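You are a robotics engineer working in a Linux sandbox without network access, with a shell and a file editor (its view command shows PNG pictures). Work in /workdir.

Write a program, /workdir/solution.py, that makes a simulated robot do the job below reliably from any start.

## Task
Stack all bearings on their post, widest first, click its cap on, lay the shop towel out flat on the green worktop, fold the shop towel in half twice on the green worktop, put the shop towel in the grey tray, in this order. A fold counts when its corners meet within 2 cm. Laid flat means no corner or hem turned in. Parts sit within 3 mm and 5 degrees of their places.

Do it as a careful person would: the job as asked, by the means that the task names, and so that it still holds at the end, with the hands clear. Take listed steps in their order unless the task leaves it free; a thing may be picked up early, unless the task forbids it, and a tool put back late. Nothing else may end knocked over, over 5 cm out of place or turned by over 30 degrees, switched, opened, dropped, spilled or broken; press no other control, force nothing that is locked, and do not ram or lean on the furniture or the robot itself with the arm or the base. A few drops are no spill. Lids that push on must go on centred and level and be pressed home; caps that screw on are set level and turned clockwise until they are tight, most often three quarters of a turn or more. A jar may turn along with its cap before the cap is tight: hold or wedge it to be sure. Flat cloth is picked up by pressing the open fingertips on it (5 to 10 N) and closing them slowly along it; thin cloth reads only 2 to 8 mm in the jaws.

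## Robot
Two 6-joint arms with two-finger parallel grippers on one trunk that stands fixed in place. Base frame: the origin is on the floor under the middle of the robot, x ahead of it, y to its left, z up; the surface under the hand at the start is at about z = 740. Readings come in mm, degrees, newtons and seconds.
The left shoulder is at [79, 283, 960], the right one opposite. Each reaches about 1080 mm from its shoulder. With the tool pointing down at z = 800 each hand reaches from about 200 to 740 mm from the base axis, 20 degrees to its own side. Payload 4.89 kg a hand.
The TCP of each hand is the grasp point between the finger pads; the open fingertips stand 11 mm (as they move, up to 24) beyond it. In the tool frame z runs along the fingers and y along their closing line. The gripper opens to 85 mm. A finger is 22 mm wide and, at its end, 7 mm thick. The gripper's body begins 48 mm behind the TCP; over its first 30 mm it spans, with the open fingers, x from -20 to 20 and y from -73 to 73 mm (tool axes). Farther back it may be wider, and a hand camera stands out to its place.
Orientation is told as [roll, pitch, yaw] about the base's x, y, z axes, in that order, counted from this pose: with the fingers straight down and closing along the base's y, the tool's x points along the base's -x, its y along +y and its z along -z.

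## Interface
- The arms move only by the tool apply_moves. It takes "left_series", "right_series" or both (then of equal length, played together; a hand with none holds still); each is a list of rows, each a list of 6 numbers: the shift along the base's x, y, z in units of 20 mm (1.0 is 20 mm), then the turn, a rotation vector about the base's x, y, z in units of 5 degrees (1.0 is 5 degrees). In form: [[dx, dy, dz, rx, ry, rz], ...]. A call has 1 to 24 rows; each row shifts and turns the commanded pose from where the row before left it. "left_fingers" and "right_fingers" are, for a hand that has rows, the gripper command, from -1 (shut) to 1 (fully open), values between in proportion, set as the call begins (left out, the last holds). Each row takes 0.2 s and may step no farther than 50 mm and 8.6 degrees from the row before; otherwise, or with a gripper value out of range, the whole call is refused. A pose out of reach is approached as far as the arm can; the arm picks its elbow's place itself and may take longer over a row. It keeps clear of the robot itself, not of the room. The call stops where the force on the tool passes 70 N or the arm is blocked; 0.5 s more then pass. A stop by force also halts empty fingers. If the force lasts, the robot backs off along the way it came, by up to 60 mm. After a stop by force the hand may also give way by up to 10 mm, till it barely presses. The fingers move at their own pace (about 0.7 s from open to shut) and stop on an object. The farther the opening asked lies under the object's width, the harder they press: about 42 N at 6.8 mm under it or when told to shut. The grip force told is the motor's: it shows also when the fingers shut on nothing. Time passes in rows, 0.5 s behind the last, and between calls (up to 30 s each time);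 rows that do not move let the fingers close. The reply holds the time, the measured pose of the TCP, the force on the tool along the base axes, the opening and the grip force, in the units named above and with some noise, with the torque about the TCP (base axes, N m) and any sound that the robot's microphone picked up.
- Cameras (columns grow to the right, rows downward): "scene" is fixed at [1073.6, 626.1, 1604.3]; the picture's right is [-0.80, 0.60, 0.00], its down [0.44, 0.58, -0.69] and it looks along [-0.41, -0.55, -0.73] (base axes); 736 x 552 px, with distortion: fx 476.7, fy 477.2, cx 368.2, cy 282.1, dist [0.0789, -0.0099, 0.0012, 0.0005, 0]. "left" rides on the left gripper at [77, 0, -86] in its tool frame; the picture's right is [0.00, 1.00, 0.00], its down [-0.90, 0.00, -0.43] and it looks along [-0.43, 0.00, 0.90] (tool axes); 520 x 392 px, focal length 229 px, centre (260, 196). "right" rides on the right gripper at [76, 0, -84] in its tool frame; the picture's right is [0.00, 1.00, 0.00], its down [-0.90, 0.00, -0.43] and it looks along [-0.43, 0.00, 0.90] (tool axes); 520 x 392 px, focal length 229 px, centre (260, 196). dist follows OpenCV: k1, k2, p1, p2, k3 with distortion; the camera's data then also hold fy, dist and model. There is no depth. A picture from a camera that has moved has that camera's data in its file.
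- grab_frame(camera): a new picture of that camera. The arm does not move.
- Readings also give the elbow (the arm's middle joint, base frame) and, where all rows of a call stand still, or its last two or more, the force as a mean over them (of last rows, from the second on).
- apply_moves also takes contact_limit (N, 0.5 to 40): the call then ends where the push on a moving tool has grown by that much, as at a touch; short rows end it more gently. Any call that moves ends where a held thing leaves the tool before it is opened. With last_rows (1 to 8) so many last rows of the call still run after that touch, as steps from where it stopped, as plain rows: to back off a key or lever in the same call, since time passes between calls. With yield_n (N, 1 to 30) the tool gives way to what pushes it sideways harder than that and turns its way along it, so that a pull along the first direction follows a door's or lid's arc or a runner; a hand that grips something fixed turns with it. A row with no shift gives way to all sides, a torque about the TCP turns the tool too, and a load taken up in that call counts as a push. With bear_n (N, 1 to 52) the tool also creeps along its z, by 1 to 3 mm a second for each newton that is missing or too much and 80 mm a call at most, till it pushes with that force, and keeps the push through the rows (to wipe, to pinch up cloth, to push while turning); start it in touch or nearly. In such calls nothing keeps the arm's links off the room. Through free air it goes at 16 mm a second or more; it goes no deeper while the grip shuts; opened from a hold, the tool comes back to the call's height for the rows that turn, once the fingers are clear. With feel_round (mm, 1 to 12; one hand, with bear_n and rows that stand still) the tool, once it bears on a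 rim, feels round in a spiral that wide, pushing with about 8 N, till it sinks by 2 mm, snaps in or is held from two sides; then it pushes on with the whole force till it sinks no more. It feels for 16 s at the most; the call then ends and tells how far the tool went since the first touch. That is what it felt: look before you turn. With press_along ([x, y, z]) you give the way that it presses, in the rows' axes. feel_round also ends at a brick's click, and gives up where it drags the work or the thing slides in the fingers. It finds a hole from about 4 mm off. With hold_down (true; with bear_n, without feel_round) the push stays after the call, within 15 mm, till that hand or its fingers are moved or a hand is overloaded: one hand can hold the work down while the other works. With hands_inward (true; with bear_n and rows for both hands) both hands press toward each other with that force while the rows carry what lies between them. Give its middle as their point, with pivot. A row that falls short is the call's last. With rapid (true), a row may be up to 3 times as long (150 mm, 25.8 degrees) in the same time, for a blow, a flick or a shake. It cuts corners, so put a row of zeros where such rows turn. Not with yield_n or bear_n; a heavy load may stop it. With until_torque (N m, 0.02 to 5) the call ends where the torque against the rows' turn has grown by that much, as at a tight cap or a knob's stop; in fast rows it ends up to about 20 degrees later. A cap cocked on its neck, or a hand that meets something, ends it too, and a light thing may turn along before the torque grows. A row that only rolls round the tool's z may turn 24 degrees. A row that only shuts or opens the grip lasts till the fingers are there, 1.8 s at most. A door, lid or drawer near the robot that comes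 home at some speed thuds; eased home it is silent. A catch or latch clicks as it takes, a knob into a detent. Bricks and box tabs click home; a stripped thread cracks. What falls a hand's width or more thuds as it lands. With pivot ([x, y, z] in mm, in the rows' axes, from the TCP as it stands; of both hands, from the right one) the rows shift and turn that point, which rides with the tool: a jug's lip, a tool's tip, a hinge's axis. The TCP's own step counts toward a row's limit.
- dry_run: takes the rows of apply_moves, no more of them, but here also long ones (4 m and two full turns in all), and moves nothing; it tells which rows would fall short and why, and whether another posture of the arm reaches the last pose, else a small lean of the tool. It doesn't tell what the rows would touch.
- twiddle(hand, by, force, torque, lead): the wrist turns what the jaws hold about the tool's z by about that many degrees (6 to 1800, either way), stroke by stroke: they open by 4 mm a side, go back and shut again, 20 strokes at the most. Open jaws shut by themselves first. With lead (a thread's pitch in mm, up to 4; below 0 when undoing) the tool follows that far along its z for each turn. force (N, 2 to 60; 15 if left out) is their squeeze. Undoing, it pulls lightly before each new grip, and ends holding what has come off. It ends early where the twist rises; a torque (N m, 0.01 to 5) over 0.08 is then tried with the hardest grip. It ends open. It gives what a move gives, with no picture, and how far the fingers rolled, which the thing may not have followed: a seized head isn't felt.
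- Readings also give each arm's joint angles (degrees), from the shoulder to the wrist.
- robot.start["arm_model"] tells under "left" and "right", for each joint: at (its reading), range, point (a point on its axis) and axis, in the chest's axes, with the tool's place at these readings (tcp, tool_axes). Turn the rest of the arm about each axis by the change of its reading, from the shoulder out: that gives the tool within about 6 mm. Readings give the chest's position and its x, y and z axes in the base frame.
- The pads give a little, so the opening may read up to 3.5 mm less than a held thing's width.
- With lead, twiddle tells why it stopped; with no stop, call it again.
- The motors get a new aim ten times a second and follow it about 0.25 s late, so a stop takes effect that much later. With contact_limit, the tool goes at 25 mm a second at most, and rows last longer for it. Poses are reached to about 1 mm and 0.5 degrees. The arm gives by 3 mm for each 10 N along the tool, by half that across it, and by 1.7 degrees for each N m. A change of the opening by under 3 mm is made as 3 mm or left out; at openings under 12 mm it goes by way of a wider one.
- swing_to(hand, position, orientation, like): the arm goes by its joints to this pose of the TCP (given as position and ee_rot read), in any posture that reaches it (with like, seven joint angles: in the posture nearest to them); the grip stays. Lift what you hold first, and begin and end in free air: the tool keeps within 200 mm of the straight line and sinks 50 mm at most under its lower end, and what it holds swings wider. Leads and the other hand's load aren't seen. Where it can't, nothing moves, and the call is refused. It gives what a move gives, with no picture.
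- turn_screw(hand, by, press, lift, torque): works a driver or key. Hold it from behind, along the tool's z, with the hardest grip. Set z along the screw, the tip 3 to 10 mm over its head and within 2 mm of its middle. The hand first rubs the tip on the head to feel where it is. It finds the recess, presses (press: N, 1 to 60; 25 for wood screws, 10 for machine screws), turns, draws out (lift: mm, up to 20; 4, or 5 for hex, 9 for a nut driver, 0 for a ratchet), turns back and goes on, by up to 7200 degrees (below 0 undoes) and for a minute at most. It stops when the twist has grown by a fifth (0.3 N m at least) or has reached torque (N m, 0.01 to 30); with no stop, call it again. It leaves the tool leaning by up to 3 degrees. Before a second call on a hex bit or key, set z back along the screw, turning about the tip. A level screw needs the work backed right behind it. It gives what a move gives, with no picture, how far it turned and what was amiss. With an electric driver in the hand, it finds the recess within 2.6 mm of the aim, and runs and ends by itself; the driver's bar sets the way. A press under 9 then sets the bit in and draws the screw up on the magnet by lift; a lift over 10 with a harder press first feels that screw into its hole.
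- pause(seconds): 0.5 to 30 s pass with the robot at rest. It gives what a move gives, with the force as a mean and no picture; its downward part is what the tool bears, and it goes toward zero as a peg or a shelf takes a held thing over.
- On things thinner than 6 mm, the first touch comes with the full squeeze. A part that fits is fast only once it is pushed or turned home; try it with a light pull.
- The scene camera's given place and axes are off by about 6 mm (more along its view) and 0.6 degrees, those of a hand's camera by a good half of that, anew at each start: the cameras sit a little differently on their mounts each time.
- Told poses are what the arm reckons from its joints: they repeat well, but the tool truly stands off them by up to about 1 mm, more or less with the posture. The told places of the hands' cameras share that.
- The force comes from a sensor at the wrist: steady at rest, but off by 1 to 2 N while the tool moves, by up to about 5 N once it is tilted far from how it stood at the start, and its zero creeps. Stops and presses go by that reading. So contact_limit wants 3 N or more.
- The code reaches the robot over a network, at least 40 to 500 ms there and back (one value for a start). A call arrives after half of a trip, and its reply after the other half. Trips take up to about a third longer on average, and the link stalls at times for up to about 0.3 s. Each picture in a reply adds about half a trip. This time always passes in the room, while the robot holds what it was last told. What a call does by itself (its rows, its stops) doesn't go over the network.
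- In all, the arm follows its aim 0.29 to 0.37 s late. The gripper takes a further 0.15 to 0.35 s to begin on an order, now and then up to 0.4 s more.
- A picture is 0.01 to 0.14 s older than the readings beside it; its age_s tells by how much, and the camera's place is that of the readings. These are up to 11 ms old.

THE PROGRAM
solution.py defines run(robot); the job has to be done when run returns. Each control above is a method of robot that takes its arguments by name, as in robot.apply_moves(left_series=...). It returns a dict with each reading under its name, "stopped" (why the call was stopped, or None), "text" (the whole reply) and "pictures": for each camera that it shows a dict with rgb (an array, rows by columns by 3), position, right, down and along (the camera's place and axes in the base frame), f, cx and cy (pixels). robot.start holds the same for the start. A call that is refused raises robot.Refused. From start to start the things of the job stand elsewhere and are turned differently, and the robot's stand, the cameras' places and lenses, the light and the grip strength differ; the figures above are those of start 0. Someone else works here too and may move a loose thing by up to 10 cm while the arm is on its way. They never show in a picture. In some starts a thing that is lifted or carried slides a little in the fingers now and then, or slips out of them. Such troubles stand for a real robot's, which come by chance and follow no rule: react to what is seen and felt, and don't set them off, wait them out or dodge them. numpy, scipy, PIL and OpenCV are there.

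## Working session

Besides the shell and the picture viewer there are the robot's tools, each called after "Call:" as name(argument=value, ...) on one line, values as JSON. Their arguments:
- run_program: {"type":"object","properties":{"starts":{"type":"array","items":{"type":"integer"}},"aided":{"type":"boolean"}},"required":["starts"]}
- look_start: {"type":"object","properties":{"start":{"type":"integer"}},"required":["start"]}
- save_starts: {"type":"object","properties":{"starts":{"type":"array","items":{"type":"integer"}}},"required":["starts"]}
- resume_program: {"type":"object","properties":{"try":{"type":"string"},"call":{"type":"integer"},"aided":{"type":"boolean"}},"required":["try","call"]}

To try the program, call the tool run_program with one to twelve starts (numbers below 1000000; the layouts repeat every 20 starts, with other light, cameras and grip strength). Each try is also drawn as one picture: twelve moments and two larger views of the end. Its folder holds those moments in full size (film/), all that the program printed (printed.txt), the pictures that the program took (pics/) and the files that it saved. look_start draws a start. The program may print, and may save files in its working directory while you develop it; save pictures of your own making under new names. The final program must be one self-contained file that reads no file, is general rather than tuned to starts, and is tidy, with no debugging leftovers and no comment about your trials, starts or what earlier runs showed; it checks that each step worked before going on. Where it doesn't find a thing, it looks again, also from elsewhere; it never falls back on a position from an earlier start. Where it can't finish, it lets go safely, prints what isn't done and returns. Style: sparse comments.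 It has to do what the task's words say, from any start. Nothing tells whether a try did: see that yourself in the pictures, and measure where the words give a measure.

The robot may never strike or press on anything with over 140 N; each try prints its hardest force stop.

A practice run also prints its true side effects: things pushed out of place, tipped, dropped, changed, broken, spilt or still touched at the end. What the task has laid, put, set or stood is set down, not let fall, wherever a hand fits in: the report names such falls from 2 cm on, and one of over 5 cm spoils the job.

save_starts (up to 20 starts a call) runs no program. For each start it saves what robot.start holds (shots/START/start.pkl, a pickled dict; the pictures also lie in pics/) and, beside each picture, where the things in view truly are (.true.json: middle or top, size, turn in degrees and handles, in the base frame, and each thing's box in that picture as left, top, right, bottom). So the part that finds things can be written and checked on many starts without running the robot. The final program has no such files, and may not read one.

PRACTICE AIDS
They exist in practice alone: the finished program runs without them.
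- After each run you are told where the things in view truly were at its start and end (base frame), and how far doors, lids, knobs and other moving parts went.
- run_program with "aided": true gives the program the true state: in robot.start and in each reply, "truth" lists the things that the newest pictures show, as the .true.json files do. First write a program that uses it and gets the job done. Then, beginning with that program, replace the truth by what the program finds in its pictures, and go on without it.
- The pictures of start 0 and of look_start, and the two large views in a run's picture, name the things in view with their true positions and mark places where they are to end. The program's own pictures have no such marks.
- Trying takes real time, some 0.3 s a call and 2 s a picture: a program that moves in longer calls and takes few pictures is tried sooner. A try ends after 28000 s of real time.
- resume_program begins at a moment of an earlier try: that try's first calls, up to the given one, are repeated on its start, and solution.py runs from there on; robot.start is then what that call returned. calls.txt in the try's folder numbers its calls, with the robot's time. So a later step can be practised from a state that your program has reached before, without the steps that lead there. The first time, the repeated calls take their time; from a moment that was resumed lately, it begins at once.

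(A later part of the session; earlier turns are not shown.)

```bash
cd /workdir && cat src/p0*.py src/p1*.py src/p2*.py
```

```text
"""Stack the bearings, cap the post, then flatten, fold and put away the shop towel."""
import itertools
from types import SimpleNamespace as Item

import cv2
import numpy as np
from scipy import ndimage
from scipy.optimize import least_squares, linear_sum_assignment
from scipy.signal import fftconvolve
from scipy.spatial.transform import Rotation

HANDS = ("left", "right")
SIDE = {"left": 1, "right": -1}
WIDE_OPEN = dict.fromkeys(HANDS, 85)
FINGERS_DOWN = np.diag([-1.0, 1.0, -1.0])
UP = np.array([0.0, 0.0, 1.0])
TOP = 740.0


class Unfinished(Exception):
    """A step of the job cannot be completed."""


def norm(v):
    return float(np.linalg.norm(v))


def unit(v):
    return np.asarray(v, float) / max(norm(v), 1e-9)


def wrap(angle, period=360.0):
    return (angle + period / 2) % period - period / 2


def heading(v):
    return float(np.degrees(np.arctan2(v[1], v[0])))


def direction(angle):
    return np.array([np.cos(np.radians(angle)), np.sin(np.radians(angle))])


def perp(v):
    return np.array([-v[1], v[0]])


def scatter(points):
    return max(norm(a - b) for a, b in itertools.combinations(points, 2))


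def pose(xy, z, yaw=0.0, pitch=0.0, roll=0.0):
    return np.array([xy[0], xy[1], z, roll, pitch, yaw], float)


def axes(p):
    return Rotation.from_euler("xyz", p[3:], degrees=True).as_matrix() @ FINGERS_DOWN


def oriented(position, tool, yaw):
    """The pose with these tool axes, its yaw counted near a given one."""
    angles = Rotation.from_matrix(tool @ FINGERS_DOWN).as_euler("xyz", degrees=True)
    return np.r_[position, angles[:2], yaw + wrap(angles[2] - yaw)]


def placed(p, grasped, point):
    """The pose moved so that a point given in the tool frame comes to a place."""
    return np.r_[point - axes(p) @ grasped, p[3:]]


def slant(normal):
    return float(np.degrees(np.arccos(np.clip(normal[2], -1, 1))))


def shifted(p, dx=0.0, dy=0.0, dz=0.0):
    return p + np.array([dx, dy, dz, 0, 0, 0])


def at_height(p, z):
    return shifted(p, dz=z - p[2])


def eased(n):
    t = np.arange(1, n + 1) / n
    return t - 0.7 * np.sin(2 * np.pi * t) / (2 * np.pi)


def tip_reach(opening):
    """How far the fingertips stand beyond the TCP; they swing on 57 mm links."""
    return 57 * np.sqrt(1 - (opening / 114 - 0.105) ** 2) - 32.7


def tips(p, opening=0.0):
    return p[:3] + tip_reach(opening) * axes(p)[:, 2]


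def by_tips(xy, z, yaw, pitch=0.0, roll=0.0):
    """The pose that brings the shut fingertips to a point."""
    p = pose(xy, z, yaw, pitch, roll)
    return shifted(p, *(-tip_reach(0) * axes(p)[:, 2]))


def backed(p, distance):
    return shifted(p, *(-distance * axes(p)[:, 2]))


def turned(v, angle):
    return v[0] * direction(angle) + v[1] * direction(angle + 90)


# Balls that wrap a hand above its fingers: middles in the tool frame, and radii.
HAND_BALLS = np.array([(0, 0, -15, 22), (0, 48, -62, 27), (0, -48, -62, 27), (0, 0, -110, 48), (0, 0, -170, 50),
                       (0, 0, -230, 55), (50, 0, -110, 25), (77, 0, -92, 27)], float)


def balls(p):
    return p[:3] + HAND_BALLS[:, :3] @ axes(p).T


def hands_apart(left, right):
    gaps = np.linalg.norm(balls(left)[:, None] - balls(right), axis=-1) - HAND_BALLS[:, 3:] - HAND_BALLS[:, 3]
    return gaps.min() > 6


class Rig:
    """The two arms, driven by absolute poses [x, y, z, roll, pitch, yaw]."""

    def __init__(self, robot):
        self.robot = robot
        self.state = robot.start
        self.sounds = ""
        self.mount = {hand: np.zeros(6) for hand in HANDS}

    def pose(self, hand):
        p = np.array([*self.state[hand + "_position"], *self.state[hand + "_ee_rot"]], float)
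        arm = -SIDE[hand] * self.state[hand + "_joint angles"][0]
        p[5] = arm + wrap(p[5] - arm)
        return p

    def opening(self, hand):
        return self.state[hand + "_opening"]

    def force(self, hand):
        return np.array(self.state.get(hand + "_mean force", self.state[hand + "_ft_force"]), float)

    @staticmethod
    def neutral_yaw(hand, xy):
        """The yaw at which the wrist is in the middle of its travel."""
        arm = np.asarray(xy[:2]) - (60, 420 * SIDE[hand])
        return heading(arm) + SIDE[hand] * np.degrees(np.arcsin(min(0.9, 127 / norm(arm))))

    def rows(self, ways, step, turn):
        """Rows that take each hand through its poses, all hands in step."""
        ways = {hand: [self.pose(hand), *np.atleast_2d(way)] for hand, way in ways.items()}
        rows = {hand: [] for hand in ways}
        for k in range(len(next(iter(ways.values()))) - 1):
            legs = [way[k + 1] - way[k] for way in ways.values()]
            n = int(max(np.ceil(max(norm(d[:3]) / step, 1.15 * norm(d[3:]) / turn, 1)) for d in legs))
            for hand, way in ways.items():
                points = np.linspace(way[k], way[k + 1], n + 1)
                    twist = Rotation.from_matrix(axes(b) @ axes(a).T).as_rotvec(degrees=True)
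                    rows[hand].append([float(v) for v in (*(b[:3] - a[:3]) / 20, *twist / 5)])
        return rows

    def play(self, rows, fingers=None, **options):
        count = len(next(iter(rows.values())))
        for first in range(0, count, 24):
            call = {hand + "_series": series[first:first + 24] for hand, series in rows.items()}
            for hand, opening in (fingers or {}).items():
                call[hand + "_fingers"] = float(np.clip(opening / 42.5 - 1, -1, 1))
            self.state = self.robot.apply_moves(**call, **options)
            self.sounds += str(self.state.get("heard", ""))
            dbg_move(self, rows, fingers, options)
            if self.state["stopped"]:
                return False
        return True

    def move(self, ways, fingers=None, step=48.0, turn=8.4, **options):
        """True unless the move was stopped on the way."""
        return self.play(self.rows(ways, step, turn), fingers, **options)

    def travel(self, ways, fingers=None):
        """A brisk move through free air; True if every hand got there."""
        self.move(ways, fingers, step=70.0, turn=18.0, rapid=True)
        return self.arrived(ways)

    def follow(self, ways):
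        """Moves along paths to their ends, even if a hand loses its load on the way."""
        for _ in range(3):
            self.move(ways)
            if self.arrived(ways):
                return True
            gone = np.argmin(sum(np.linalg.norm(np.array(way) - self.pose(hand), axis=1) for hand, way in ways.items()))
            ways = {hand: way[min(gone + 1, len(way) - 1):] for hand, way in ways.items()}
        return False

    def arrived(self, ways, within=8.0):
        return all(norm(self.pose(hand) - np.atleast_2d(way)[-1]) < within for hand, way in ways.items())

    def stay(self, hands, rows=1, fingers=None, **options):
        return self.play({hand: [[0.0] * 6] * rows for hand in hands}, fingers, **options)

    def grip(self, fingers, **options):
        return self.stay(fingers, 1, fingers, **options)

    def reaches(self, ways):
        """Whether the arms could follow these poses, clear of each other."""
        legs = len(np.atleast_2d(next(iter(ways.values()))))
        left, right = (np.vstack([self.pose(hand), ways.get(hand, [self.pose(hand)] * legs)]) for hand in HANDS)
        for k, t in itertools.product(range(legs), (0.25, 0.5, 0.75, 1.0)):
            if not hands_apart(left[k] + t * (left[k + 1] - left[k]), right[k] + t * (right[k + 1] - right[k])):
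                dbg("   hands meet", k, t)
                return False
        for step, turn in ((150, 45), (300, 90), (900, 170)):
            rows = self.rows(ways, step, turn)
            if len(next(iter(rows.values()))) <= max(24, legs):
                break
        try:
            reply = self.robot.dry_run(**{hand + "_series": series for hand, series in rows.items()})
        except self.robot.Refused:
            return False
        dbg_if("fall short" in reply["text"], "   dry:", reply["text"][:170])
        return "fall short" not in reply["text"]

    def calibrate(self, hand):
        """Finds how the hand's camera sits, unless that is known; the fingers must be fully open."""
        if not self.mount[hand].any():
            self.mount[hand] = self.look(hand).mount_error()

    def look(self, hand):
        reply = self.robot.grab_frame(camera=hand)
        dbg_truth(reply)
        return View(reply["pictures"][hand], self.pose(hand), self.opening(hand)).remounted(self.mount[hand])


# Edges of a finger pad in the tool frame: their ends, and the side that looks brighter.
PAD_EDGES = (((11.2, 43.95, -23), (11.2, 43.95, 8), (0, 1, 0)),
             ((11.2, 49.17, -23), (11.2, 49.17, -3), (0, -1, 0)),
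             ((11.2, 45.2, -26.45), (11.2, 48.0, -26.45), (0, 0, 1)),
             ((-7, 42.5, 10.72), (7, 42.5, 10.72), (0, 0, 1)),
             ((-10.48, 42.5, -20), (-10.48, 42.5, 6), (-1, 0, 0)))
# Half of the open gripper's outline in its camera's picture, from the middle column.
GRIPPER = np.array([(0, 350), (-68, 350), (-66, 215), (-108, 215), (-160, 276), (-262, 294), (-262, 400)])


def slope(image, pixels, normals):
    """How much an image rises over one pixel along the normals."""
    ends = [pixels + way * normals for way in (0.5, -0.5)]
    high, low = (ndimage.map_coordinates(image, [p[..., 1], p[..., 0]], order=3, mode="nearest", prefilter=False)
                 for p in ends)
    return high - low


class View:
    """A picture from a hand camera, with the geometry to go between pixels and the base frame."""

    def __init__(self, picture, tool, opening):
        self.picture, self.tool, self.opening = picture, tool, opening
        self.rgb = np.asarray(picture["rgb"])
        self.cache = None
        self.free = np.pad(np.full(np.subtract(self.rgb.shape[:2], 2), 255, np.uint8), 1)
        cv2.fillPoly(self.free, [np.vstack([GRIPPER, GRIPPER[::-1] * (-1, 1)]) + (260, 0)], 0)
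        self.focal = np.array([picture["f"], picture.get("fy", picture["f"])], float)
        self.centre = np.array([picture["cx"], picture["cy"]], float) - 0.5
        self.origin = np.array(picture["position"], float)
        self.frame = np.array([picture["right"], picture["down"], picture["along"]], float)

    def remounted(self, mount):
        """The same picture for a camera shifted (mm) and turned (degrees) in its own axes."""
        view = View(self.picture, self.tool, self.opening)
        view.origin = view.origin + mount[:3] @ view.frame
        view.frame = Rotation.from_rotvec(mount[3:], degrees=True).as_matrix().T @ view.frame
        return view

    def mount_error(self):
        """How the camera sits on its mount, from the edges of the fully open finger pads in the picture."""
        points, along, brighter = [], [], []
        for mirror in (np.array([1, 1, 1]), np.array([1, -1, 1])):
            for a, b, normal in PAD_EDGES:
                for point in np.linspace(a, b, 7):
                    points.append(self.tool[:3] + axes(self.tool) @ (point * mirror))
                    along.append(axes(self.tool) @ (unit(np.subtract(b, a)) * mirror))
                    brighter.append(axes(self.tool) @ (normal * mirror))
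        points = np.array(points)
        pixels = self.project(points)
        normals = np.array([unit(perp(t)) for t in self.project(points + along) - pixels])
        normals *= np.sign(((self.project(points + brighter) - pixels) * normals).sum(1))[:, None]
        grey = cv2.GaussianBlur(self.rgb.astype(np.float32).mean(-1), (0, 0), 0.7)
        shifts = np.array(list(itertools.product(range(-20, 21), repeat=2)))
        for finger in np.split(np.arange(len(points)), 2):
            fits = np.clip(slope(grey, pixels[finger] + shifts[:, None], normals[finger]), -8, 8).sum(1)
            pixels[finger] += shifts[fits.argmax()]
        mount = np.zeros(6)
        for reach in (2.5, 1.5, 1.5):
            steps = np.arange(-reach, reach + 0.01, 0.05)
            profile = slope(grey, pixels[:, None] + steps[:, None] * normals[:, None], normals[:, None])
            peak = profile.argmax(1)
            clear = (peak > 0) & (peak < len(steps) - 1) & (profile.max(1) > 2.5)
            seen = pixels + steps[peak][:, None] * normals

            def misfit(m):
                off = ((self.remounted(m).project(points) - seen) * normals).sum(1)
                return np.r_[off[clear] / 0.4, m / (2.5, 2.5, 4.5, 0.22, 0.22, 0.22)]

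            mount = least_squares(misfit, mount, loss="soft_l1").x
            pixels = self.remounted(mount).project(points)
        return mount * (clear.mean() > 0.75)

    def project(self, points):
        local = (np.asarray(points, float) - self.origin) @ self.frame.T
        return self.centre + self.focal * local[..., :2] / np.maximum(local[..., 2:], 1e-3)

    def on_plane(self, pixels, z):
        flat = (np.asarray(pixels, float) - self.centre) / self.focal
        rays = np.concatenate([flat, np.ones_like(flat[..., :1])], -1) @ self.frame
        return self.origin + rays * ((z - self.origin[2]) / np.minimum(rays[..., 2:], -1e-3))

    def hide(self, point, radius):
        """Leaves a held thing out of the picture."""
        size = radius * self.focal[0] / norm(point - self.origin)
        cv2.circle(self.free, [int(v) for v in self.project(point)], int(size), 0, -1)
        self.cache = None

    def tones(self):
        """Smoothed logarithms of the colours; not a number where the gripper is in the way."""
        if self.cache is None:
            self.cache = np.log(cv2.GaussianBlur(self.rgb.astype(np.float32), (0, 0), 0.6) + 30)
            self.cache[self.free == 0] = np.nan
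        return self.cache

    def sample(self, points, image=None, mode=cv2.INTER_LINEAR):
        pixels = np.clip(self.project(points), -9, 2000).astype(np.float32)
        return cv2.remap(self.rgb if image is None else image, pixels[..., 0], pixels[..., 1], mode, None, cv2.BORDER_REPLICATE)


class Plan:
    """A top view of a level plane, put together from views; rows run along x, columns along y."""

    def __init__(self, views, low, high, z, scale=1.0):
        self.low, self.scale = np.array(low, float), scale
        grid = np.meshgrid(*(np.arange(a, b, scale) for a, b in zip(low, high)), indexing="ij")
        points = np.stack([*grid, np.full(grid[0].shape, float(z))], -1).astype(np.float32)
        total = np.zeros(points.shape, np.float32)
        weight = np.zeros(points.shape[:2], np.float32)
        for view in views:
            fade = np.clip(cv2.distanceTransform(view.free, cv2.DIST_L2, 3) / 12, 0, 1)
            near = (300 / np.linalg.norm(points - view.origin, axis=-1)) ** 24
            share = (view.sample(points, fade) ** 3 * near).astype(np.float32)
            total += share[..., None] * view.sample(points, mode=cv2.INTER_CUBIC)
            weight += share
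        self.seen = weight > 1e-20
        self.rgb = total / np.maximum(weight, 1e-20)[..., None]

    def place(self, cells):
        return self.low + np.asarray(cells, float) * self.scale

    def cell(self, xy):
        return (np.asarray(xy, float) - self.low) / self.scale

    def values(self, image, xy):
        cells = self.cell(xy)
        return ndimage.map_coordinates(image, [cells[..., 0], cells[..., 1]], order=1, output=float)

    def outline(self, mask):
        contours = cv2.findContours(mask.astype(np.uint8), cv2.RETR_EXTERNAL, cv2.CHAIN_APPROX_NONE)[0]
        return self.place(max(contours, key=cv2.contourArea)[:, 0, ::-1])


def chroma(rgb, blur=1.0):
    """Red against green, green against blue (both as shares of the brightness), and the brightness."""
    f = cv2.GaussianBlur(np.asarray(rgb, np.float32), (0, 0), blur)
    light = f.sum(-1) + 15
    return (f[..., 0] - f[..., 1]) / light, (f[..., 1] - f[..., 2]) / light, light / 3


def morph(mask, operation, size):
    disc = cv2.getStructuringElement(cv2.MORPH_ELLIPSE, (int(size) | 1, int(size) | 1))
    return cv2.morphologyEx(mask.astype(np.uint8), operation, disc) > 0


def largest(mask):
    labels, count = ndimage.label(mask)
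    if count == 0:
        return mask
    return labels == 1 + np.argmax(np.bincount(labels.ravel())[1:])


def rectangle(points):
    """The smallest rectangle round the points: middle, unit axes (the first nearest to x), sides."""
    centre, sides, angle = cv2.minAreaRect(np.asarray(points, np.float32))
    first = direction(wrap(angle, 90))
    if abs(first @ direction(angle)) < 0.7:
        sides = sides[::-1]
    return Item(centre=np.array(centre), axes=np.array([first, perp(first)]), sides=np.array(sides))


def edge_strength(view, points, normals, reach=0.0):
    """The colour step across runs of four points of each guessed outline; not a number where hidden."""
    half = max(reach, 0.8 * norm(points[0].mean(0) - view.origin) / view.focal[0])
    step = view.sample(points + half * normals, view.tones()) - view.sample(points - half * normals, view.tones())
    return np.sqrt(np.linalg.norm(step.reshape(len(points), -1, 4, 3).mean(2), axis=-1))


def support(strengths):
    """The mean strength along each guess, lower where little of it is seen."""
    strengths = np.hstack(strengths)
    return np.nansum(strengths, 1) / np.maximum(np.isfinite(strengths).sum(1), 24)


def climb(score, start, spread, rounds=12, count=150):
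    """A random search that closes in on the best guess; gives it and its score."""
    chance = np.random.default_rng(0)
    middle, cloud = np.array(start, float), np.diag(np.square(spread)) + 1e-9
    best = middle
    for _ in range(rounds):
        guesses = np.vstack([best, middle, chance.multivariate_normal(middle, cloud, count, check_valid="ignore")])
        values = score(guesses)
        good = guesses[np.argsort(-values)[:count // 12]]
        cloud = 0.25 * cloud + 0.75 * (good - middle).T @ (good - middle) / len(good)
        middle, best = good.mean(0), good[0]
    return best, float(values.max())
```

```bash
cd /workdir && cat src/p3*.py
```

```text
# Each seal's look is given in logarithms: red over green, green over blue, brightness.
BEARINGS = [Item(name=name + "-sealed bearing", width=width, bore=bore, height=height, seal=seal)
            for name, width, bore, height, seal in (
                ("white", 55, 30, 13, (0.01, 0.02, 5.6)), ("black", 52, 25, 15, (0.04, 0.05, 4.6)),
                ("blue", 47, 20, 14, (-0.18, -0.3, 5.0)), ("red", 40, 17, 12, (0.58, 0.08, 4.95)),
                ("green", 35, 15, 11, (-0.22, 0.2, 4.8)), ("orange", 32, 12, 10, (0.33, 0.36, 5.25)),
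                ("brown", 26, 10, 8, (0.15, 0.1, 4.95)))]
CAP = Item(name="cap", width=24, height=18)
POST = Item(width=80, foot=14, tip=96, outline=((40, 0), (28, 42), (20, 65), (16, 102)))
BOARD = Item(sides=np.array([320.0, 210.0]), height=9)
TRAY = Item(sides=np.array([271.0, 271.0]), height=34, floor=4)
DECK = TOP + BOARD.height
RIM = TOP + TRAY.height


def spokes(normals, count=32):
    """Unit vectors all round each normal."""
    u = np.cross(np.where(abs(normals[:, 1:2]) < 0.9, (0, 1, 0), (1, 0, 0)), normals)
    u /= np.linalg.norm(u, axis=1, keepdims=True)
    angles = np.linspace(0, 2 * np.pi, count, endpoint=False)[:, None]
    return u[:, None] * np.cos(angles) + np.cross(normals, u)[:, None] * np.sin(angles)


def leaning(slopes):
    normals = np.c_[slopes, np.ones(len(slopes))]
    return normals / np.linalg.norm(normals, axis=1, keepdims=True)


def face_support(views, part, guesses):
    """How well a bearing's four circles and its seal show, for guesses of the middle and slope of its face."""
    radii = (part.bore + (part.width - part.bore) * np.array([0, 0.28, 0.715, 1])) / 2 + (0.7, 0, 0, -0.5)
    round_about = spokes(leaning(guesses[:, 3:]))
    out = np.tile(round_about, (1, 4, 1))
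    points = guesses[:, None, :3] + np.repeat(radii, 32)[:, None] * out
    seal = guesses[:, None, :3] + radii[1:3].mean() * round_about
    tones = np.hstack([view.sample(seal, view.tones()) for view in views])
    looks = np.dstack([-np.diff(tones), tones.mean(-1)])
    likeness = np.clip(0.5 - np.linalg.norm((looks - part.seal) * (1, 1, 0.3), axis=-1), 0, 0.42)
    return support([edge_strength(view, points, out) for view in views]) + 0.8 * support([likeness])


def fit_face(views, part, top, spread, normal=UP, rounds=12):
    """The middle and the normal of a bearing's upper face near a guess, and how clearly it shows."""
    shift, rise, tilt = spread
    start, spread = np.r_[top, normal[:2] / normal[2]], np.array([shift, shift, rise, tilt, tilt])
    best, score = climb(lambda guesses: face_support(views, part, guesses)
                        - 0.002 * np.square((guesses - start) / spread).sum(1), start, spread, rounds)
    normal = leaning(best[None, 3:])[0]
    return Item(part=part, top=best[:3], foot=best[:3] - part.height * normal, normal=normal, score=score)


def round_spots(views, low, high, count):
    """Places that circular edges run round, the clearest first."""
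    offsets = np.arange(-27, 28)[:, None] + 1j * np.arange(-27, 28)
    kernel = np.exp(-2j * np.angle(offsets)) * ((abs(offsets) > 3) & (abs(offsets) < 27)) / (abs(offsets) + 3)
    heat = 0
    for view in views:
        plan = Plan([view], low, high, DECK + 11)
        tones = np.log(cv2.GaussianBlur(plan.rgb, (0, 0), 0.7) + 30)
        edges = ((np.gradient(tones, axis=0) + 1j * np.gradient(tones, axis=1)) ** 2).sum(-1)
        edges *= morph(plan.seen, cv2.MORPH_ERODE, 7) / np.sqrt(abs(edges) + 0.002)
        heat = np.maximum(heat, ndimage.gaussian_filter(fftconvolve(edges, kernel, "same").real, 1.0))
    peaks = np.argwhere((heat == ndimage.maximum_filter(heat, 31)) & (heat > 2.0))
    return plan.place(sorted(peaks, key=lambda cell: -heat[tuple(cell)])[:count])


COMPASS = np.array([direction(angle) for angle in range(0, 360, 15)])


def cap_patch(view, near, within):
    """The cap's yellow patch in a view: where it lies, and how far it extends each way in pixels; or None."""
    tones = np.log(cv2.GaussianBlur(view.rgb.astype(np.float32), (0, 0), 0.6) + 15)
    yellow, red = tones[..., 1] - tones[..., 2], tones[..., 0] - tones[..., 1]
    labels, count = ndimage.label(morph((yellow > 0.58) & (red > -0.05) & (red < 0.5 * yellow), cv2.MORPH_OPEN, 3))
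    for label in 1 + np.argsort(-np.bincount(labels.ravel(), minlength=count + 1)[1:])[:8]:
        patch = labels == label
        place = view.on_plane(np.argwhere(patch).mean(0)[::-1], near[2])
        area = patch.sum() * (norm(place - view.origin) / view.focal[0]) ** 2
        about = morph(patch, cv2.MORPH_DILATE, 7)
        if norm(place - near) < within and 230 < area < 1100 and view.free[patch].all():
            blue = np.exp(-yellow)
            level = (np.median(blue[patch]) + np.median(blue[morph(about, cv2.MORPH_DILATE, 5) & ~about])) / 2
            fine = cv2.resize((level - blue) * about - 0.1 * ~about, None, fx=3, fy=3)
            pixels = (np.argwhere(largest(fine > 0))[:, ::-1] - 1) / 3
            return Item(place=place, extents=(pixels @ COMPASS.T).max(0) + 0.1)
    return None


def fit_cap(views, near, within, axes_to_try=(UP,)):
    """The cap's middle and axis from its outlines, or None; the axis may yet point to either end."""
    seen = [(view, patch) for view in views if (patch := cap_patch(view, near, within))]
    if not seen:
        return None
    rims = np.array([(12, 7.8), (10.8, 9), (12, -7.8), (10.8, -9)])

    def misfit(guess):
        axis = unit(guess[3:])
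        points = (guess[:3] + rims[:, :1, None] * spokes(axis[None]) + rims[:, 1:, None] * axis).reshape(-1, 3)
        off = [(view.project(points) @ COMPASS.T).max(0) - patch.extents for view, patch in seen]
        return np.r_[np.concatenate(off) / 0.4, norm(guess[3:]) - 1, (guess[2] - near[2]) / 4]

    fits = [least_squares(misfit, np.r_[seen[0][1].place, unit(axis + (0.05, 0.03, 0.02))], loss="soft_l1", max_nfev=40)
            for axis in axes_to_try]
    best = min(fits, key=lambda fit: fit.cost)
    return cap_at(best.x[:3], unit(best.x[3:]) * np.copysign(1, best.x[5]), best.cost / len(best.fun))


def cap_at(centre, normal, misfit=0.0):
    half = CAP.height / 2 * normal
    return Item(part=CAP, centre=centre, normal=normal, top=centre + half, foot=centre - half, misfit=misfit)


def closed_end_first(views, cap):
    """The cap with its normal pointing out of the closed end, as told by the end that is seen best."""
    view, way = max(itertools.product(views, (1, -1)), key=lambda c: c[1] * unit(c[0].origin - cap.centre) @ cap.normal)
    end = cap.centre + way * CAP.height / 2 * cap.normal
    light = view.sample(end + np.array([1.5, 3.0, 6.5, 8.0])[:, None, None] * spokes(cap.normal[None]), view.tones())
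    light = light[..., :2].mean(-1)
    contrast = np.nanmean(abs(light[:2] - np.nanmedian(light[2:])))
    dbg("   end contrast", contrast, way, way * unit(view.origin - cap.centre) @ cap.normal)
    return cap_at(cap.centre, cap.normal * (-way if contrast > 0.09 else way), cap.misfit)


def fit_post(views, place, spread=1.5):
    """Where the post's blue foot stands near a guess of the middle of its top, and how clearly its rim shows."""
    out = spokes(UP[None], 64)

    def score(guesses):
        rim = np.c_[guesses, np.full(len(guesses), place[2] - 0.5)][:, None] + POST.width / 2 * out
        steps = []
        for view in views:
            points = rim - (POST.foot - 1) * UP * (((view.origin - rim) * out).sum(-1, keepdims=True) > 0)
            half = 1.0 * norm(place - view.origin) / view.focal[0]
            step = view.sample(points + half * out, view.tones()) - view.sample(points - half * out, view.tones())
            steps.append(np.clip(step[..., 0] - step[..., 2], 0, None))
        return support(steps)

    best, clarity = climb(score, place[:2], (spread, spread), 8)
    return np.r_[best, place[2]], clarity


def blue_disc(plan):
    """The middle of the patch that looks most like the post's foot."""
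    red, yellow, _ = chroma(plan.rgb)
    blue = (red + yellow < -0.015) & (yellow < 0.01) & plan.seen
    reach = int(62 / plan.scale)
    radius = plan.scale * np.hypot(*np.ogrid[-reach:reach + 1, -reach:reach + 1])
    kernel = 1.0 * ((radius > 24) & (radius < POST.width / 2)) - 0.5 * ((radius > 44) & (radius < 62))
    heat = fftconvolve(blue * 1.0, kernel, "same")
    return plan.place(np.unravel_index(heat.argmax(), heat.shape))


def fit_box(views, box, guesses):
    """The place of a box of known size that stands out best from the green, near one of the guesses [x, y, yaw]."""
    along = np.linspace(-0.45, 0.45, 20)[:, None]
    normals = np.repeat([(1, 0), (0, 1), (-1, 0), (0, -1)], 20, 0)
    outline = (normals / 2 + np.tile(along, (4, 1)) * normals[:, ::-1]) * box.sides

    def score(boxes, reach):
        turn = np.exp(1j * np.radians(boxes[:, 2:]))
        points, out = (boxes[:, :2] @ (1, 1j))[:, None] + turn * (outline @ (1, 1j)), turn * (normals @ (1, 1j))
        points = np.dstack([points.real, points.imag, np.full(points.shape, TOP)])
        out = np.dstack([out.real, out.imag, 0 * out.real])
        steps = []
        for view in views:
            edge = points + box.height * UP * (((view.origin - points) * out).sum(-1, keepdims=True) < 0)
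            beyond, within = (view.sample(edge + way * reach * out, view.tones()) for way in (1, -1))
            steps.append(np.clip((beyond - within) @ (-1.0, 1.2, -0.2), -0.1, 0.24))
        return support(steps)

    best = guesses[score(np.array(guesses), 16).argmax()]
    for reach in (12, 5, 2):
        best = climb(lambda boxes: score(boxes, reach), best, (reach, reach, reach / 3), 6)[0]
    first = direction(best[2])
    return Item(centre=best[:2], axes=np.array([first, perp(first)]), sides=box.sides, yaw=best[2],
                score=score(best[None], 6)[0])


def outside(box, xy):
    """How far places lie outside a rectangle; below zero within it."""
    beyond = abs((np.asarray(xy)[..., :2] - box.centre) @ box.axes.T) - box.sides / 2
    return np.linalg.norm(np.maximum(beyond, 0), axis=-1) + np.minimum(beyond.max(-1), 0)


def greens(plan):
    red, yellow, _ = chroma(plan.rgb)
    return (yellow - red > 0.07) & (red < -0.015) & (yellow > 0.01) & plan.seen


def overview(rig):
    """Views of the whole worktop from both hands."""
    views = []
    for left, right, pitch in (((500, 330), (500, -130), 18), ((720, 170), (720, -330), -6), ((480, 60), (500, -560), 18)):
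        rig.travel({"left": pose(left, 1100, 0, pitch), "right": pose(right, 1100, 0, pitch)}, WIDE_OPEN)
        for hand in HANDS:
            rig.calibrate(hand)
            views.append(rig.look(hand))
    dbg_views("overview", views, mount=rig.mount)
    return views


class Bench:
    """Where the worktop and the fixed things on it are, from an overview."""

    def __init__(self, views):
        area = (120, -1000), (1150, 700), TOP, 2.0
        self.plan = plan = Plan(views, *area)
        bare = largest(morph(np.any([greens(Plan([view], *area)) for view in views], 0), cv2.MORPH_OPEN, 5))
        if bare.sum() < 4e4:
            raise Unfinished("the green worktop is not in sight")
        cells = np.argwhere(bare)
        rows, columns = bare[bare.sum(1) > 100], bare[:, bare.sum(0) > 100]
        near = plan.place((np.percentile(columns.argmax(0), 25), np.percentile(rows.argmax(1), 25)))
        far = plan.place((cells[:, 0].max(), rows.shape[1] - np.percentile(rows[:, ::-1].argmax(1), 25)))
        self.front = near[0]
        self.worktop = Item(centre=(near + far) / 2, axes=np.eye(2), sides=far - near)
        self.places = plan.place(np.moveaxis(np.indices(bare.shape), 0, -1))
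        covered = ~bare & morph(plan.seen, cv2.MORPH_ERODE, 7) & (outside(self.worktop, self.places) < -6)
        red, yellow, _ = chroma(plan.rgb, 2)
        warmth = red + yellow - np.median((red + yellow)[bare])
        towel = morph((red > 0.1) & (yellow < 0.5 * red), cv2.MORPH_OPEN, 3)
        towel = morph(largest(morph(towel, cv2.MORPH_CLOSE, 11)), cv2.MORPH_DILATE, 25)
        self.board = fit_box(views, BOARD, self.guesses(covered & ~towel & (warmth > 0.085) & (yellow > 0.05)))
        self.tray = fit_box(views, TRAY, self.guesses(covered & (abs(warmth - 0.03) < 0.05)))
        other = covered & ~towel & (outside(self.board, self.places) > 45) & (outside(self.tray, self.places) > 15)
        self.room = 2.0 * ndimage.distance_transform_edt(~morph(other, cv2.MORPH_OPEN, 9))
        self.post = None
        self.find_post(views)

    def guesses(self, mask):
        mask = ndimage.binary_fill_holes(largest(morph(mask, cv2.MORPH_OPEN, 5)))
        if mask.sum() < 4000:
            raise Unfinished("the board or the tray is not in sight")
        steps = range(-120, 121, 20)
        return np.r_[rectangle(self.places[mask]).centre, 0] + list(itertools.product(steps, steps, range(0, 180, 9)))

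    def floor(self, xy):
        return DECK if outside(self.board, xy) < 0 else TOP + TRAY.floor * (outside(self.tray, xy) < 0)

    def find_tray(self, views):
        """Notes the tray's new place and gives True, if the views show that it was moved."""
        known = np.r_[self.tray.centre, self.tray.yaw]
        steps = range(-112, 113, 16)
        near, far = (fit_box(views, TRAY, known + np.array(list(offsets)))
                     for offsets in ([(0, 0, 0)], itertools.product(steps, steps, range(-42, 43, 7))))
        found = far if far.score > near.score + 0.03 else near
        moved = found.score > 0.12 and (norm(found.centre - known[:2]) > 12 or abs(found.yaw - known[2]) > 5)
        dbg("   tray", known, near.centre, near.score * 100, far.centre, far.score * 100, moved)
        if moved:
            self.tray = found
        return moved

    def find_post(self, views):
        """Notes the middle of the top of the post's foot, if the views show it."""
        guess = blue_disc(Plan(views, self.board.centre - 270, self.board.centre + 270, DECK + POST.foot, 1.5))
        post, clarity = fit_post(views, np.r_[guess, self.floor(guess) + POST.foot], 3.0)
        dbg("   post", post, clarity)
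        if clarity > 0.12:
            self.post = post
        elif self.post is None:
            raise Unfinished("the post is not in sight")
        return clarity > 0.12

    def gap(self, p, opening, loose=(), post=True):
        """How far a hand at this pose keeps off the things on the worktop; loose ones are (place, radius, top)."""
        pads = [(x, way * (opening / 2 + 3.5), tip_reach(opening) - back, 4)
                for way in (1, -1) for x in (-7, 0, 7) for back in (4, 16, 30)]
        shape = np.vstack([pads, HAND_BALLS[1:]])
        middles = p[:3] + shape[:, :3] @ axes(p).T
        xy = middles[:, :2]
        if post:
            loose = [*loose, *((self.post, radius, self.post[2] + top) for radius, top in POST.outline)]
        things = [(outside(self.board, xy), DECK), (abs(outside(self.tray, xy) + 3) - 3, RIM),
                  (self.plan.values(self.room, xy) + 0.5, TOP + 60),
                  *((np.linalg.norm(xy - place[:2], axis=1) - radius, top) for place, radius, top in loose)]
        return min((np.hypot(np.maximum(aside, 0), np.maximum(middles[:, 2] - top, 0)) - shape[:, 3]).min()
                   for aside, top in things)

    def clear(self, p, opening):
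        return self.gap(p, opening) > 0.5

    def clearance(self, xy):
        """How far places on the worktop lie from the things on it and from its edge."""
        return np.min([outside(self.board, xy), outside(self.tray, xy), -outside(self.worktop, xy),
                       self.plan.values(self.room, xy)], 0)

    def place_for(self, length, width, margin):
        """The middle for a sheet between board and tray, as far toward the robot's middle as the margin allows."""
        x = max(425, self.front + 25) + length / 2
        edges = np.array([(along, side * width / 2) for along in np.linspace(-length / 2, length / 2, 21) for side in (1, -1)])
        places = [np.array([x, y]) for y in np.arange(self.tray.centre[1] + width / 2, self.board.centre[1] - width / 2)]
        return max(places, key=lambda place: min(self.clearance(place + edges).min(), margin) - 0.02 * abs(place[1]))
```

```bash
cd /workdir && cat src/p4*.py
```

```text
SAFE = TOP + 174
PITCH = 33.0
DOWN = [0.0, 0.0, -1.0]


class PartHand:
    """What the left hand does with small rigid parts. It holds them aslant, so that the post passes its palm."""

    def __init__(self, rig, bench):
        self.rig, self.bench = rig, bench
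        self.loose = []

    @property
    def pose(self):
        return self.rig.pose("left")

    def rise(self):
        for _ in range(2):
            if self.pose[2] < SAFE - 6:
                self.rig.move({"left": at_height(self.pose, SAFE)})

    def go(self, p, opening=None):
        """Up, across above the post, and down."""
        self.rise()
        if not self.rig.travel({"left": at_height(p, max(p[2], SAFE))}, opening and {"left": opening}):
            return False
        return p[2] > SAFE - 1 or self.rig.move({"left": p}) and self.rig.arrived({"left": p})

    def reaches(self, *poses):
        if any(abs(p[5] - self.rig.neutral_yaw("left", p)) > 165 for p in poses):
            return False
        return self.rig.reaches({"left": [at_height(self.pose, max(SAFE, self.pose[2])), at_height(poses[0], SAFE), *poses]})

    def lower(self, p, step=2.5):
        """Goes down till something is touched; gives how far short of the pose it ended."""
        self.rig.move({"left": p}, step=step, contact_limit=5)
        return self.pose[2] - p[2]

    def press(self, force, **options):
        self.rig.stay(["left"], 6, bear_n=force, press_along=DOWN, **options)

    def look(self):
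        view = self.rig.look("left")
        dbg_views("look", [view], mount=self.rig.mount)
        return view

    def holds(self, part):
        return -2.2 < self.rig.opening("left") - part.width < 1.5

    def release(self, part):
        self.rig.grip({"left": part.width + 12})
        self.rise()

    def scan(self, stands):
        """Views from high above these places."""
        return [self.look() for x, y in stands if self.go(pose((x + 39, y), SAFE + 2, pitch=22), 85)]

    def close_views(self, top, yaws=(0, -45, 45, -90, 90, -135, 135), stands=((0, PITCH), (0, 0))):
        """Views of a part from near by, one from above and one aslant."""
        for height, yaw in itertools.product((35, 90, 150), yaws):
            poses = [by_tips(top[:2] - back * direction(yaw), top[2] + height, yaw, pitch) for back, pitch in stands]
            if all(self.bench.gap(p, 85) > 8 for p in np.linspace(poses[0], poses[-1], 3)) and self.reaches(*poses):
                if self.go(poses[0], 85):
                    return [self.look()] + [self.look() for p in poses[1:] if self.rig.move({"left": p})]
        return []

    def settled(self, found):
        """A part that lies nearly level is taken to lie on the board or the worktop."""
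        floor = min((DECK, TOP), key=lambda z: abs(z - found.foot[2] - 1))
        if slant(found.normal) < 6 and abs(floor - found.foot[2] - 1) < 5:
            found.foot, found.normal = np.r_[(found.foot + found.top)[:2] / 2, floor], UP
            found.top = found.foot + found.part.height * UP
        return found

    @staticmethod
    def grasp(found, yaw, pitch, lift):
        """The pose in which the pads' lowest corners stand a little above a part's underside."""
        tool = axes(pose((0, 0), 0, yaw, pitch))
        offset = np.r_[2 * direction(yaw), lift] - tool @ (-11, 0, tip_reach(found.part.width))
        tilt = Rotation.from_rotvec(slant(found.normal) * unit(np.cross(UP, found.normal)), degrees=True).as_matrix()
        return oriented(found.foot + tilt @ offset, tilt @ tool, yaw)

    def best_grasp(self, poses, width, post=True):
        """The reachable pose, and the opening, that keep best off the other things."""
        rated = []
        for p, spare in itertools.product(poses, (13, 7)):
            gap = min(self.bench.gap(shifted(p, dz=dz), width + spare, self.loose, post) for dz in (0, 6))
            room = min(self.bench.gap(shifted(p, dz=6), width + spare, self.loose, post), 7)
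            if gap > 0.3 and p[4] < 60:
                rating = room + 0.35 * spare - 25 * abs(axes(p)[2, 1]) - 0.008 * abs(p[5]) - 0.03 * abs(p[4] - 25)
                rated.append((rating + self.chance.normal(0, 0.3), p, width + spare))
        for _, p, opening in sorted(rated, key=lambda entry: -entry[0])[:30]:
            if self.reaches(p):
                return p, opening
        return None

    def take(self, part, p, opening, still_there):
        """Goes down round a part, makes sure that it has not been moved, and lifts it."""
        if not self.go(shifted(p, dz=32), opening):
            return False
        short = self.lower(p, step=4)
        shift = still_there(self.look()) if short < 3.5 else None
        dbg("   take", part.name, p, opening, "short", short, "shift", shift)
        if shift is not None:
            if short > 0.8 or norm(shift) > 1.2:
                self.rig.move({"left": shifted(self.pose, *shift, dz=1.0 * (short > 0.8))})
            self.rig.stay(["left"], 2, {"left": 0})
            if self.holds(part):
                self.rise()
                if self.holds(part):
                    return True
        self.rig.grip({"left": max(opening, self.rig.opening("left") + 6)})
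        self.rise()
        return False

    def set_down(self, part, p):
        if self.go(shifted(p, dz=14)):
            self.lower(shifted(p, dz=-12))
        self.release(part)


class StackJob(PartHand):
    """Stacks the bearings on the post and clicks the cap on."""

    def __init__(self, rig, bench):
        super().__init__(rig, bench)
        self.chance = np.random.default_rng(2)

    def stands(self, misses):
        x, y = self.bench.board.centre
        if misses < 2:
            return [(x + dx + 25 * misses, y - 40 * misses) for dx in (-70, 60, 200)]
        near = max(self.bench.front + 110, 320)
        return [(sx, y + dy) for dy, way in ((110, 1), (-60, -1), (-260, 1)) for sx in np.linspace(near, 800, 4)[::way]]

    def seat(self, part):
        below = BEARINGS if part is CAP else BEARINGS[:BEARINGS.index(part)]
        return self.bench.post + sum(bearing.height for bearing in below) * UP

    def find_bearing(self, part, misses):
        """Tells the loose bearings apart from afar, then measures the wanted one from near by."""
        bench, parts = self.bench, BEARINGS[BEARINGS.index(part):]
        views = self.scan(self.stands(misses))
        bench.find_post(views)
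        reach = np.array((240, 190) if misses < 2 else (620, 460))
        spots = [spot for spot in round_spots(views, np.maximum(bench.board.centre - reach, (bench.front - 20, -999)),
                                              bench.board.centre + reach, len(parts) + 4 + 3 * misses)
                 if norm(spot - bench.post[:2]) > 46 and outside(bench.worktop, spot) < 10]
        fits = [[fit_face(views, p, [*spot, bench.floor(spot) / 2 + DECK / 2 + p.height], (1.5, 3, 0.25), rounds=8)
                 for spot in spots] for p in parts]
        scores = np.array([[fit.score for fit in row] for row in fits])
        found = {i: fits[i][j] for i, j in zip(*linear_sum_assignment(-scores)) if scores[i, j] > 0.62}
        dbg("survey", part.name, self.rig.state["clock"], [(f.part.name[:3], f.top.round(), round(f.score, 2)) for f in found.values()])
        self.loose = [(f.top, f.part.width / 2 + 1.5, f.top[2] + 3) for i, f in found.items() if i]
        caps = [cap_patch(view, np.r_[bench.board.centre, DECK + 8], 300) for view in views]
        self.loose += [(cap.place, 16, DECK + 22) for cap in caps if cap]
        views = self.close_views(found[0].top) if 0 in found else []
        if not views:
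            return None
        fits = [fit_face(views, p, found[0].top, (1.2, 3, 0.15), found[0].normal, 16) for p in parts[:3]]
        dbg_fit("close", fits[0], [round(f.score, 2) for f in fits])
        if fits[0].score < max(0.7, *(fit.score - 0.02 for fit in fits)):
            return None
        return self.settled(fits[0])

    def take_bearing(self, found, on_post=False):
        def still_there(view):
            now = fit_face([view], found.part, found.top, (1.2, 1.0, 0.04), found.normal)
            dbg_fit("down", now)
            shift = (now.top - found.top)[:2]
            return shift if now.score > 0.68 and norm(shift) < 4 else None

        yaws = (0, -30, 30) if on_post else range(-180, 166, 15)
        grasp = self.best_grasp([self.grasp(found, yaw, PITCH, 1.8) for yaw in yaws], found.part.width, not on_post)
        return grasp and self.take(found.part, *grasp, still_there)

    def bring(self, part, lift, locate):
        """Carries a held part to just above the post; gives a pose for each height of its underside, or None."""
        bench = self.bench
        level = Item(part=part, foot=np.zeros(3), normal=UP)
        above = self.grasp(level, 0, PITCH, lift)
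        for aside in ((95, 0), (80, 60), (20, 110)):
            if not self.go(at_height(shifted(above, *(bench.post[:2] + aside)), SAFE)) or not self.holds(part):
                return None
            view = self.look()
            held = locate(view, self.pose[:3] - above[:3] + part.height * UP)
            if held is None:
                return None
            grasped = axes(self.pose).T @ ((held.top + held.foot) / 2 - self.pose[:3])
            view.hide(held.top, part.width / 2 + 3)
            if bench.find_post([view]):
                break
        else:
            return None

        def at(height):
            return placed(above, grasped, np.r_[bench.post[:2], height + part.height / 2])

        return at if self.go(at(bench.post[2] + POST.tip + 10)) and self.holds(part) else None

    def thread(self, part):
        """Lowers the held bearing over the post onto its step; True if it was let go of there."""
        def locate(view, top):
            held = fit_face([view], part, top, (2.0, 1.0, 0.1), rounds=16)
            dbg_fit("held", held, held.top - top)
            return held if held.score > 0.68 and slant(held.normal) < 25 else None

        bench = self.bench
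        for _ in range(3):
            at = self.bring(part, 1.8, locate)
            if not at:
                break
            seat = self.seat(part)[2]
            self.lower(at(seat + part.height + 5), step=5)
            view = self.look()
            post, clarity = fit_post([view], bench.post, 1.0)
            held = locate(view, np.r_[bench.post[:2], self.pose[2] - at(0)[2] + part.height]) if self.holds(part) else None
            dbg("   over", post - bench.post, clarity, self.pose[2] - at(seat + part.height + 5)[2])
            if held and clarity > 0.08:
                aim = np.clip((post - held.top)[:2], -2, 2) + (self.pose - at(0))[:2]
                dbg("   aim", aim)
                self.rig.move({"left": at_height(shifted(at(0), *aim), self.pose[2])})
                if self.lower(shifted(at(seat - 5), *aim)) > 7.5 and self.holds(part):
                    self.press(8, feel_round=3)
                dbg("   seated", self.pose[2] - at(seat)[2])
                if -4 < self.pose[2] - at(seat)[2] < part.height + 2:
                    self.release(part)
                    return True
            self.rise()
        self.put_aside(part)
        return False

    def free_place(self):
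        """The place on the board that is farthest from all things."""
        board = self.bench.board
        places = board.centre + np.array(list(itertools.product(range(-120, 121, 15), range(-60, 61, 15)))) @ board.axes
        things = [*self.loose, (self.bench.post, 110, 0)]
        return max(places, key=lambda xy: min(-outside(board, xy), *(norm(xy - p[:2]) - r for p, r, _ in things)))

    def put_aside(self, part):
        if self.rig.opening("left") > 8:
            spot = Item(part=part, foot=np.r_[self.free_place(), DECK], normal=UP)
            self.set_down(part, self.grasp(spot, 0, PITCH, 3))
        self.rise()

    def on_post(self, part, likely):
        """The bearing as it sits on the post, or None if it is not there."""
        post = self.bench.post
        stands = [by_tips(post[:2] + (dx, 0), post[2] + POST.tip + 28, 0, PITCH) for dx in (0, 85)]
        views = [self.look() for p in stands if self.go(p, 85)]
        fits = [fit_face(views, part, self.seat(part) + (part.height + rise) * UP, (0.8, 2.5, 0.1))
                for rise in (0, part.height / 2, part.height)]
        found = max(fits, key=lambda fit: fit.score)
        dbg_fit("on post", found, found.foot - self.seat(part), [round(f.score, 2) for f in fits])
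        return found if found.score > (0.6 if likely else 0.8) and norm((found.top - post)[:2]) < 5 else None

    def stack(self, part):
        misses, found, carried = 0, None, False
        for _ in range(10):
            stuck = found is not None
            found = found or self.find_bearing(part, misses)
            misses = 0 if found else misses + 1
            if misses > 3:
                break
            taken = bool(found and self.take_bearing(found, stuck))
            carried |= taken
            likely = self.thread(part) if taken else stuck or carried and misses == 3
            found = self.on_post(part, likely) if taken or likely else None
            if found and abs(found.foot[2] + 1 - self.seat(part)[2]) < 4.5 and slant(found.normal) < 9:
                return
        raise Unfinished(f"the {part.name} is not on the post")

    def find_cap(self, misses):
        bench = self.bench
        self.loose = []
        views = self.scan(self.stands(misses))
        bench.find_post(views)
        patches = [cap_patch(view, np.r_[bench.board.centre, DECK + 6], 900) for view in views]
        places = [patch.place for patch in patches if patch and outside(bench.worktop, patch.place) < 15]
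        views = self.close_views(places[0] + 10 * UP) if places else []
        level = [np.r_[direction(angle), 0] for angle in range(0, 180, 45)]
        cap = views and fit_cap(views, places[0], 25, [UP, *level])
        if cap and slant(cap.normal) > 50:
            yaws = sorted((wrap(heading(cap.normal) + off, 180) + half for off in (0, 25, -25) for half in (0, 180, -180)), key=abs)
            views += self.close_views(cap.centre, yaws, ((50, 0),))
            cap = fit_cap(views, cap.centre, 20, [cap.normal])
        if not cap or cap.misfit > 3.5:
            return None
        if slant(cap.normal) > 78:
            cap = cap_at(np.r_[cap.centre[:2], bench.floor(cap.centre) + CAP.width / 2], unit(cap.normal * (1, 1, 0)))
        cap = closed_end_first(views, cap)
        dbg_fit("cap", cap, cap.misfit)
        return cap

    def take_cap(self, cap, poses):
        def still_there(view):
            now = fit_cap([view], cap.centre, 5, [cap.normal])
            return now and np.clip((now.centre - cap.centre)[:2], -2, 2)

        grasp = self.best_grasp(poses, CAP.width + 2)
        return grasp and self.take(CAP, *grasp, still_there) and grasp[0].tolist()

    def turn_cap(self, cap):
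        """Gives the cap a quarter turn toward standing upright, or first moves it to where there is room for that."""
        place, upside_down = self.free_place(), slant(cap.normal) > 130
        grasped = np.array([-2, 0, tip_reach(CAP.width)])
        towards = heading(cap.normal)
        if slant(cap.normal) > 172 or abs(slant(cap.normal) - 90) < 12:
            yaws = range(-180, 166, 15) if upside_down else (towards - 360, towards, towards + 360)
            if self.take_cap(cap, [placed(pose((0, 0), 0, yaw, 55), grasped, cap.centre + 0.5 * UP) for yaw in yaws]):
                centre = np.r_[place, DECK + (CAP.width if upside_down else CAP.height) / 2]
                ends = [placed(pose((0, 0), 0, yaw, -35), grasped, centre) for yaw in (-90, 90, -60, 60, -120, 120, 180, 0)]
                end = next((p for p in ends if self.bench.gap(shifted(p, dz=8), 36) > 5 and self.reaches(p)), ends[0])
                return self.set_down(CAP, end)
            if norm(cap.centre[:2] - place) < 25:
                return None
        yaws = range(-180, 166, 15) if slant(cap.normal) > 172 else towards + np.arange(-360, 361, 180)
        grasped = np.array([0, 0, tip_reach(CAP.width) - 3])
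        start = self.take_cap(cap, [placed(pose((0, 0), 0, yaw), grasped, cap.centre) for yaw in yaws])
        if start:
            self.set_down(CAP, placed(pose((0, 0), 0, 90 * np.sign(start[5] + 1e-6)), grasped, np.r_[place, DECK + 12]))

    def click_on(self):
        """Sets the held cap on the pin and presses it home; True if it was heard to snap."""
        def locate(view, top):
            held = fit_cap([view], top - CAP.height / 2 * UP, 12)
            dbg_if(held, "   cap held", held and held.top - top, held and slant(held.normal), held and held.misfit)
            return held and cap_at(held.centre, UP)

        for _ in range(3):
            at = self.bring(CAP, 5, locate)
            if not at:
                break
            seat = self.seat(CAP)[2]
            self.rig.sounds = ""
            short = self.lower(at(seat - 3), step=2) - 3
            if fit_post([self.look()], self.bench.post, 1.0)[1] > 0.08 and short > -2.5:
                if short > 4:
                    self.press(10, feel_round=4)
                if self.pose[2] - at(seat)[2] < 4:
                    self.press(18)
                    self.release(CAP)
                    return "snap" in self.rig.sounds
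            self.rise()
        self.put_aside(CAP)
        return False

    def cap_on_post(self):
        post = self.bench.post
        stands = [by_tips(post[:2] + (dx, 0), post[2] + POST.tip + 45, 0, pitch) for dx, pitch in ((0, PITCH), (-20, 0))]
        cap = fit_cap([self.look() for p in stands if self.go(p, 85)], self.seat(CAP) + 12 * UP, 25)
        dbg_if(cap, "   cap on post", cap and cap.foot - self.seat(CAP), cap and slant(cap.normal))
        return cap if cap and norm((cap.centre - post)[:2]) < 6 else None

    def push_cap(self):
        """Presses on the cap with the shut fingertips."""
        top = self.seat(CAP) + CAP.height * UP
        if self.go(by_tips(top, top[2] + 22, 0), 1):
            self.lower(by_tips(top, top[2] - 3, 0))
            self.press(30)
        self.rise()

    def cap(self):
        misses = 0
        for _ in range(12):
            cap = self.find_cap(misses)
            misses = 0 if cap else misses + 1
            if misses > 3:
                break
            if cap and slant(cap.normal) > 42:
                self.turn_cap(cap)
            elif cap and self.take_cap(cap, [self.grasp(self.settled(cap), yaw, PITCH, 5) for yaw in range(-180, 166, 15)]):
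                snapped = self.click_on()
                cap = self.cap_on_post()
                if cap and not snapped:
                    self.push_cap()
                    cap = self.cap_on_post()
                if cap and cap.foot[2] - self.seat(CAP)[2] < 4:
                    return
        raise Unfinished("the cap is not on the post")
```

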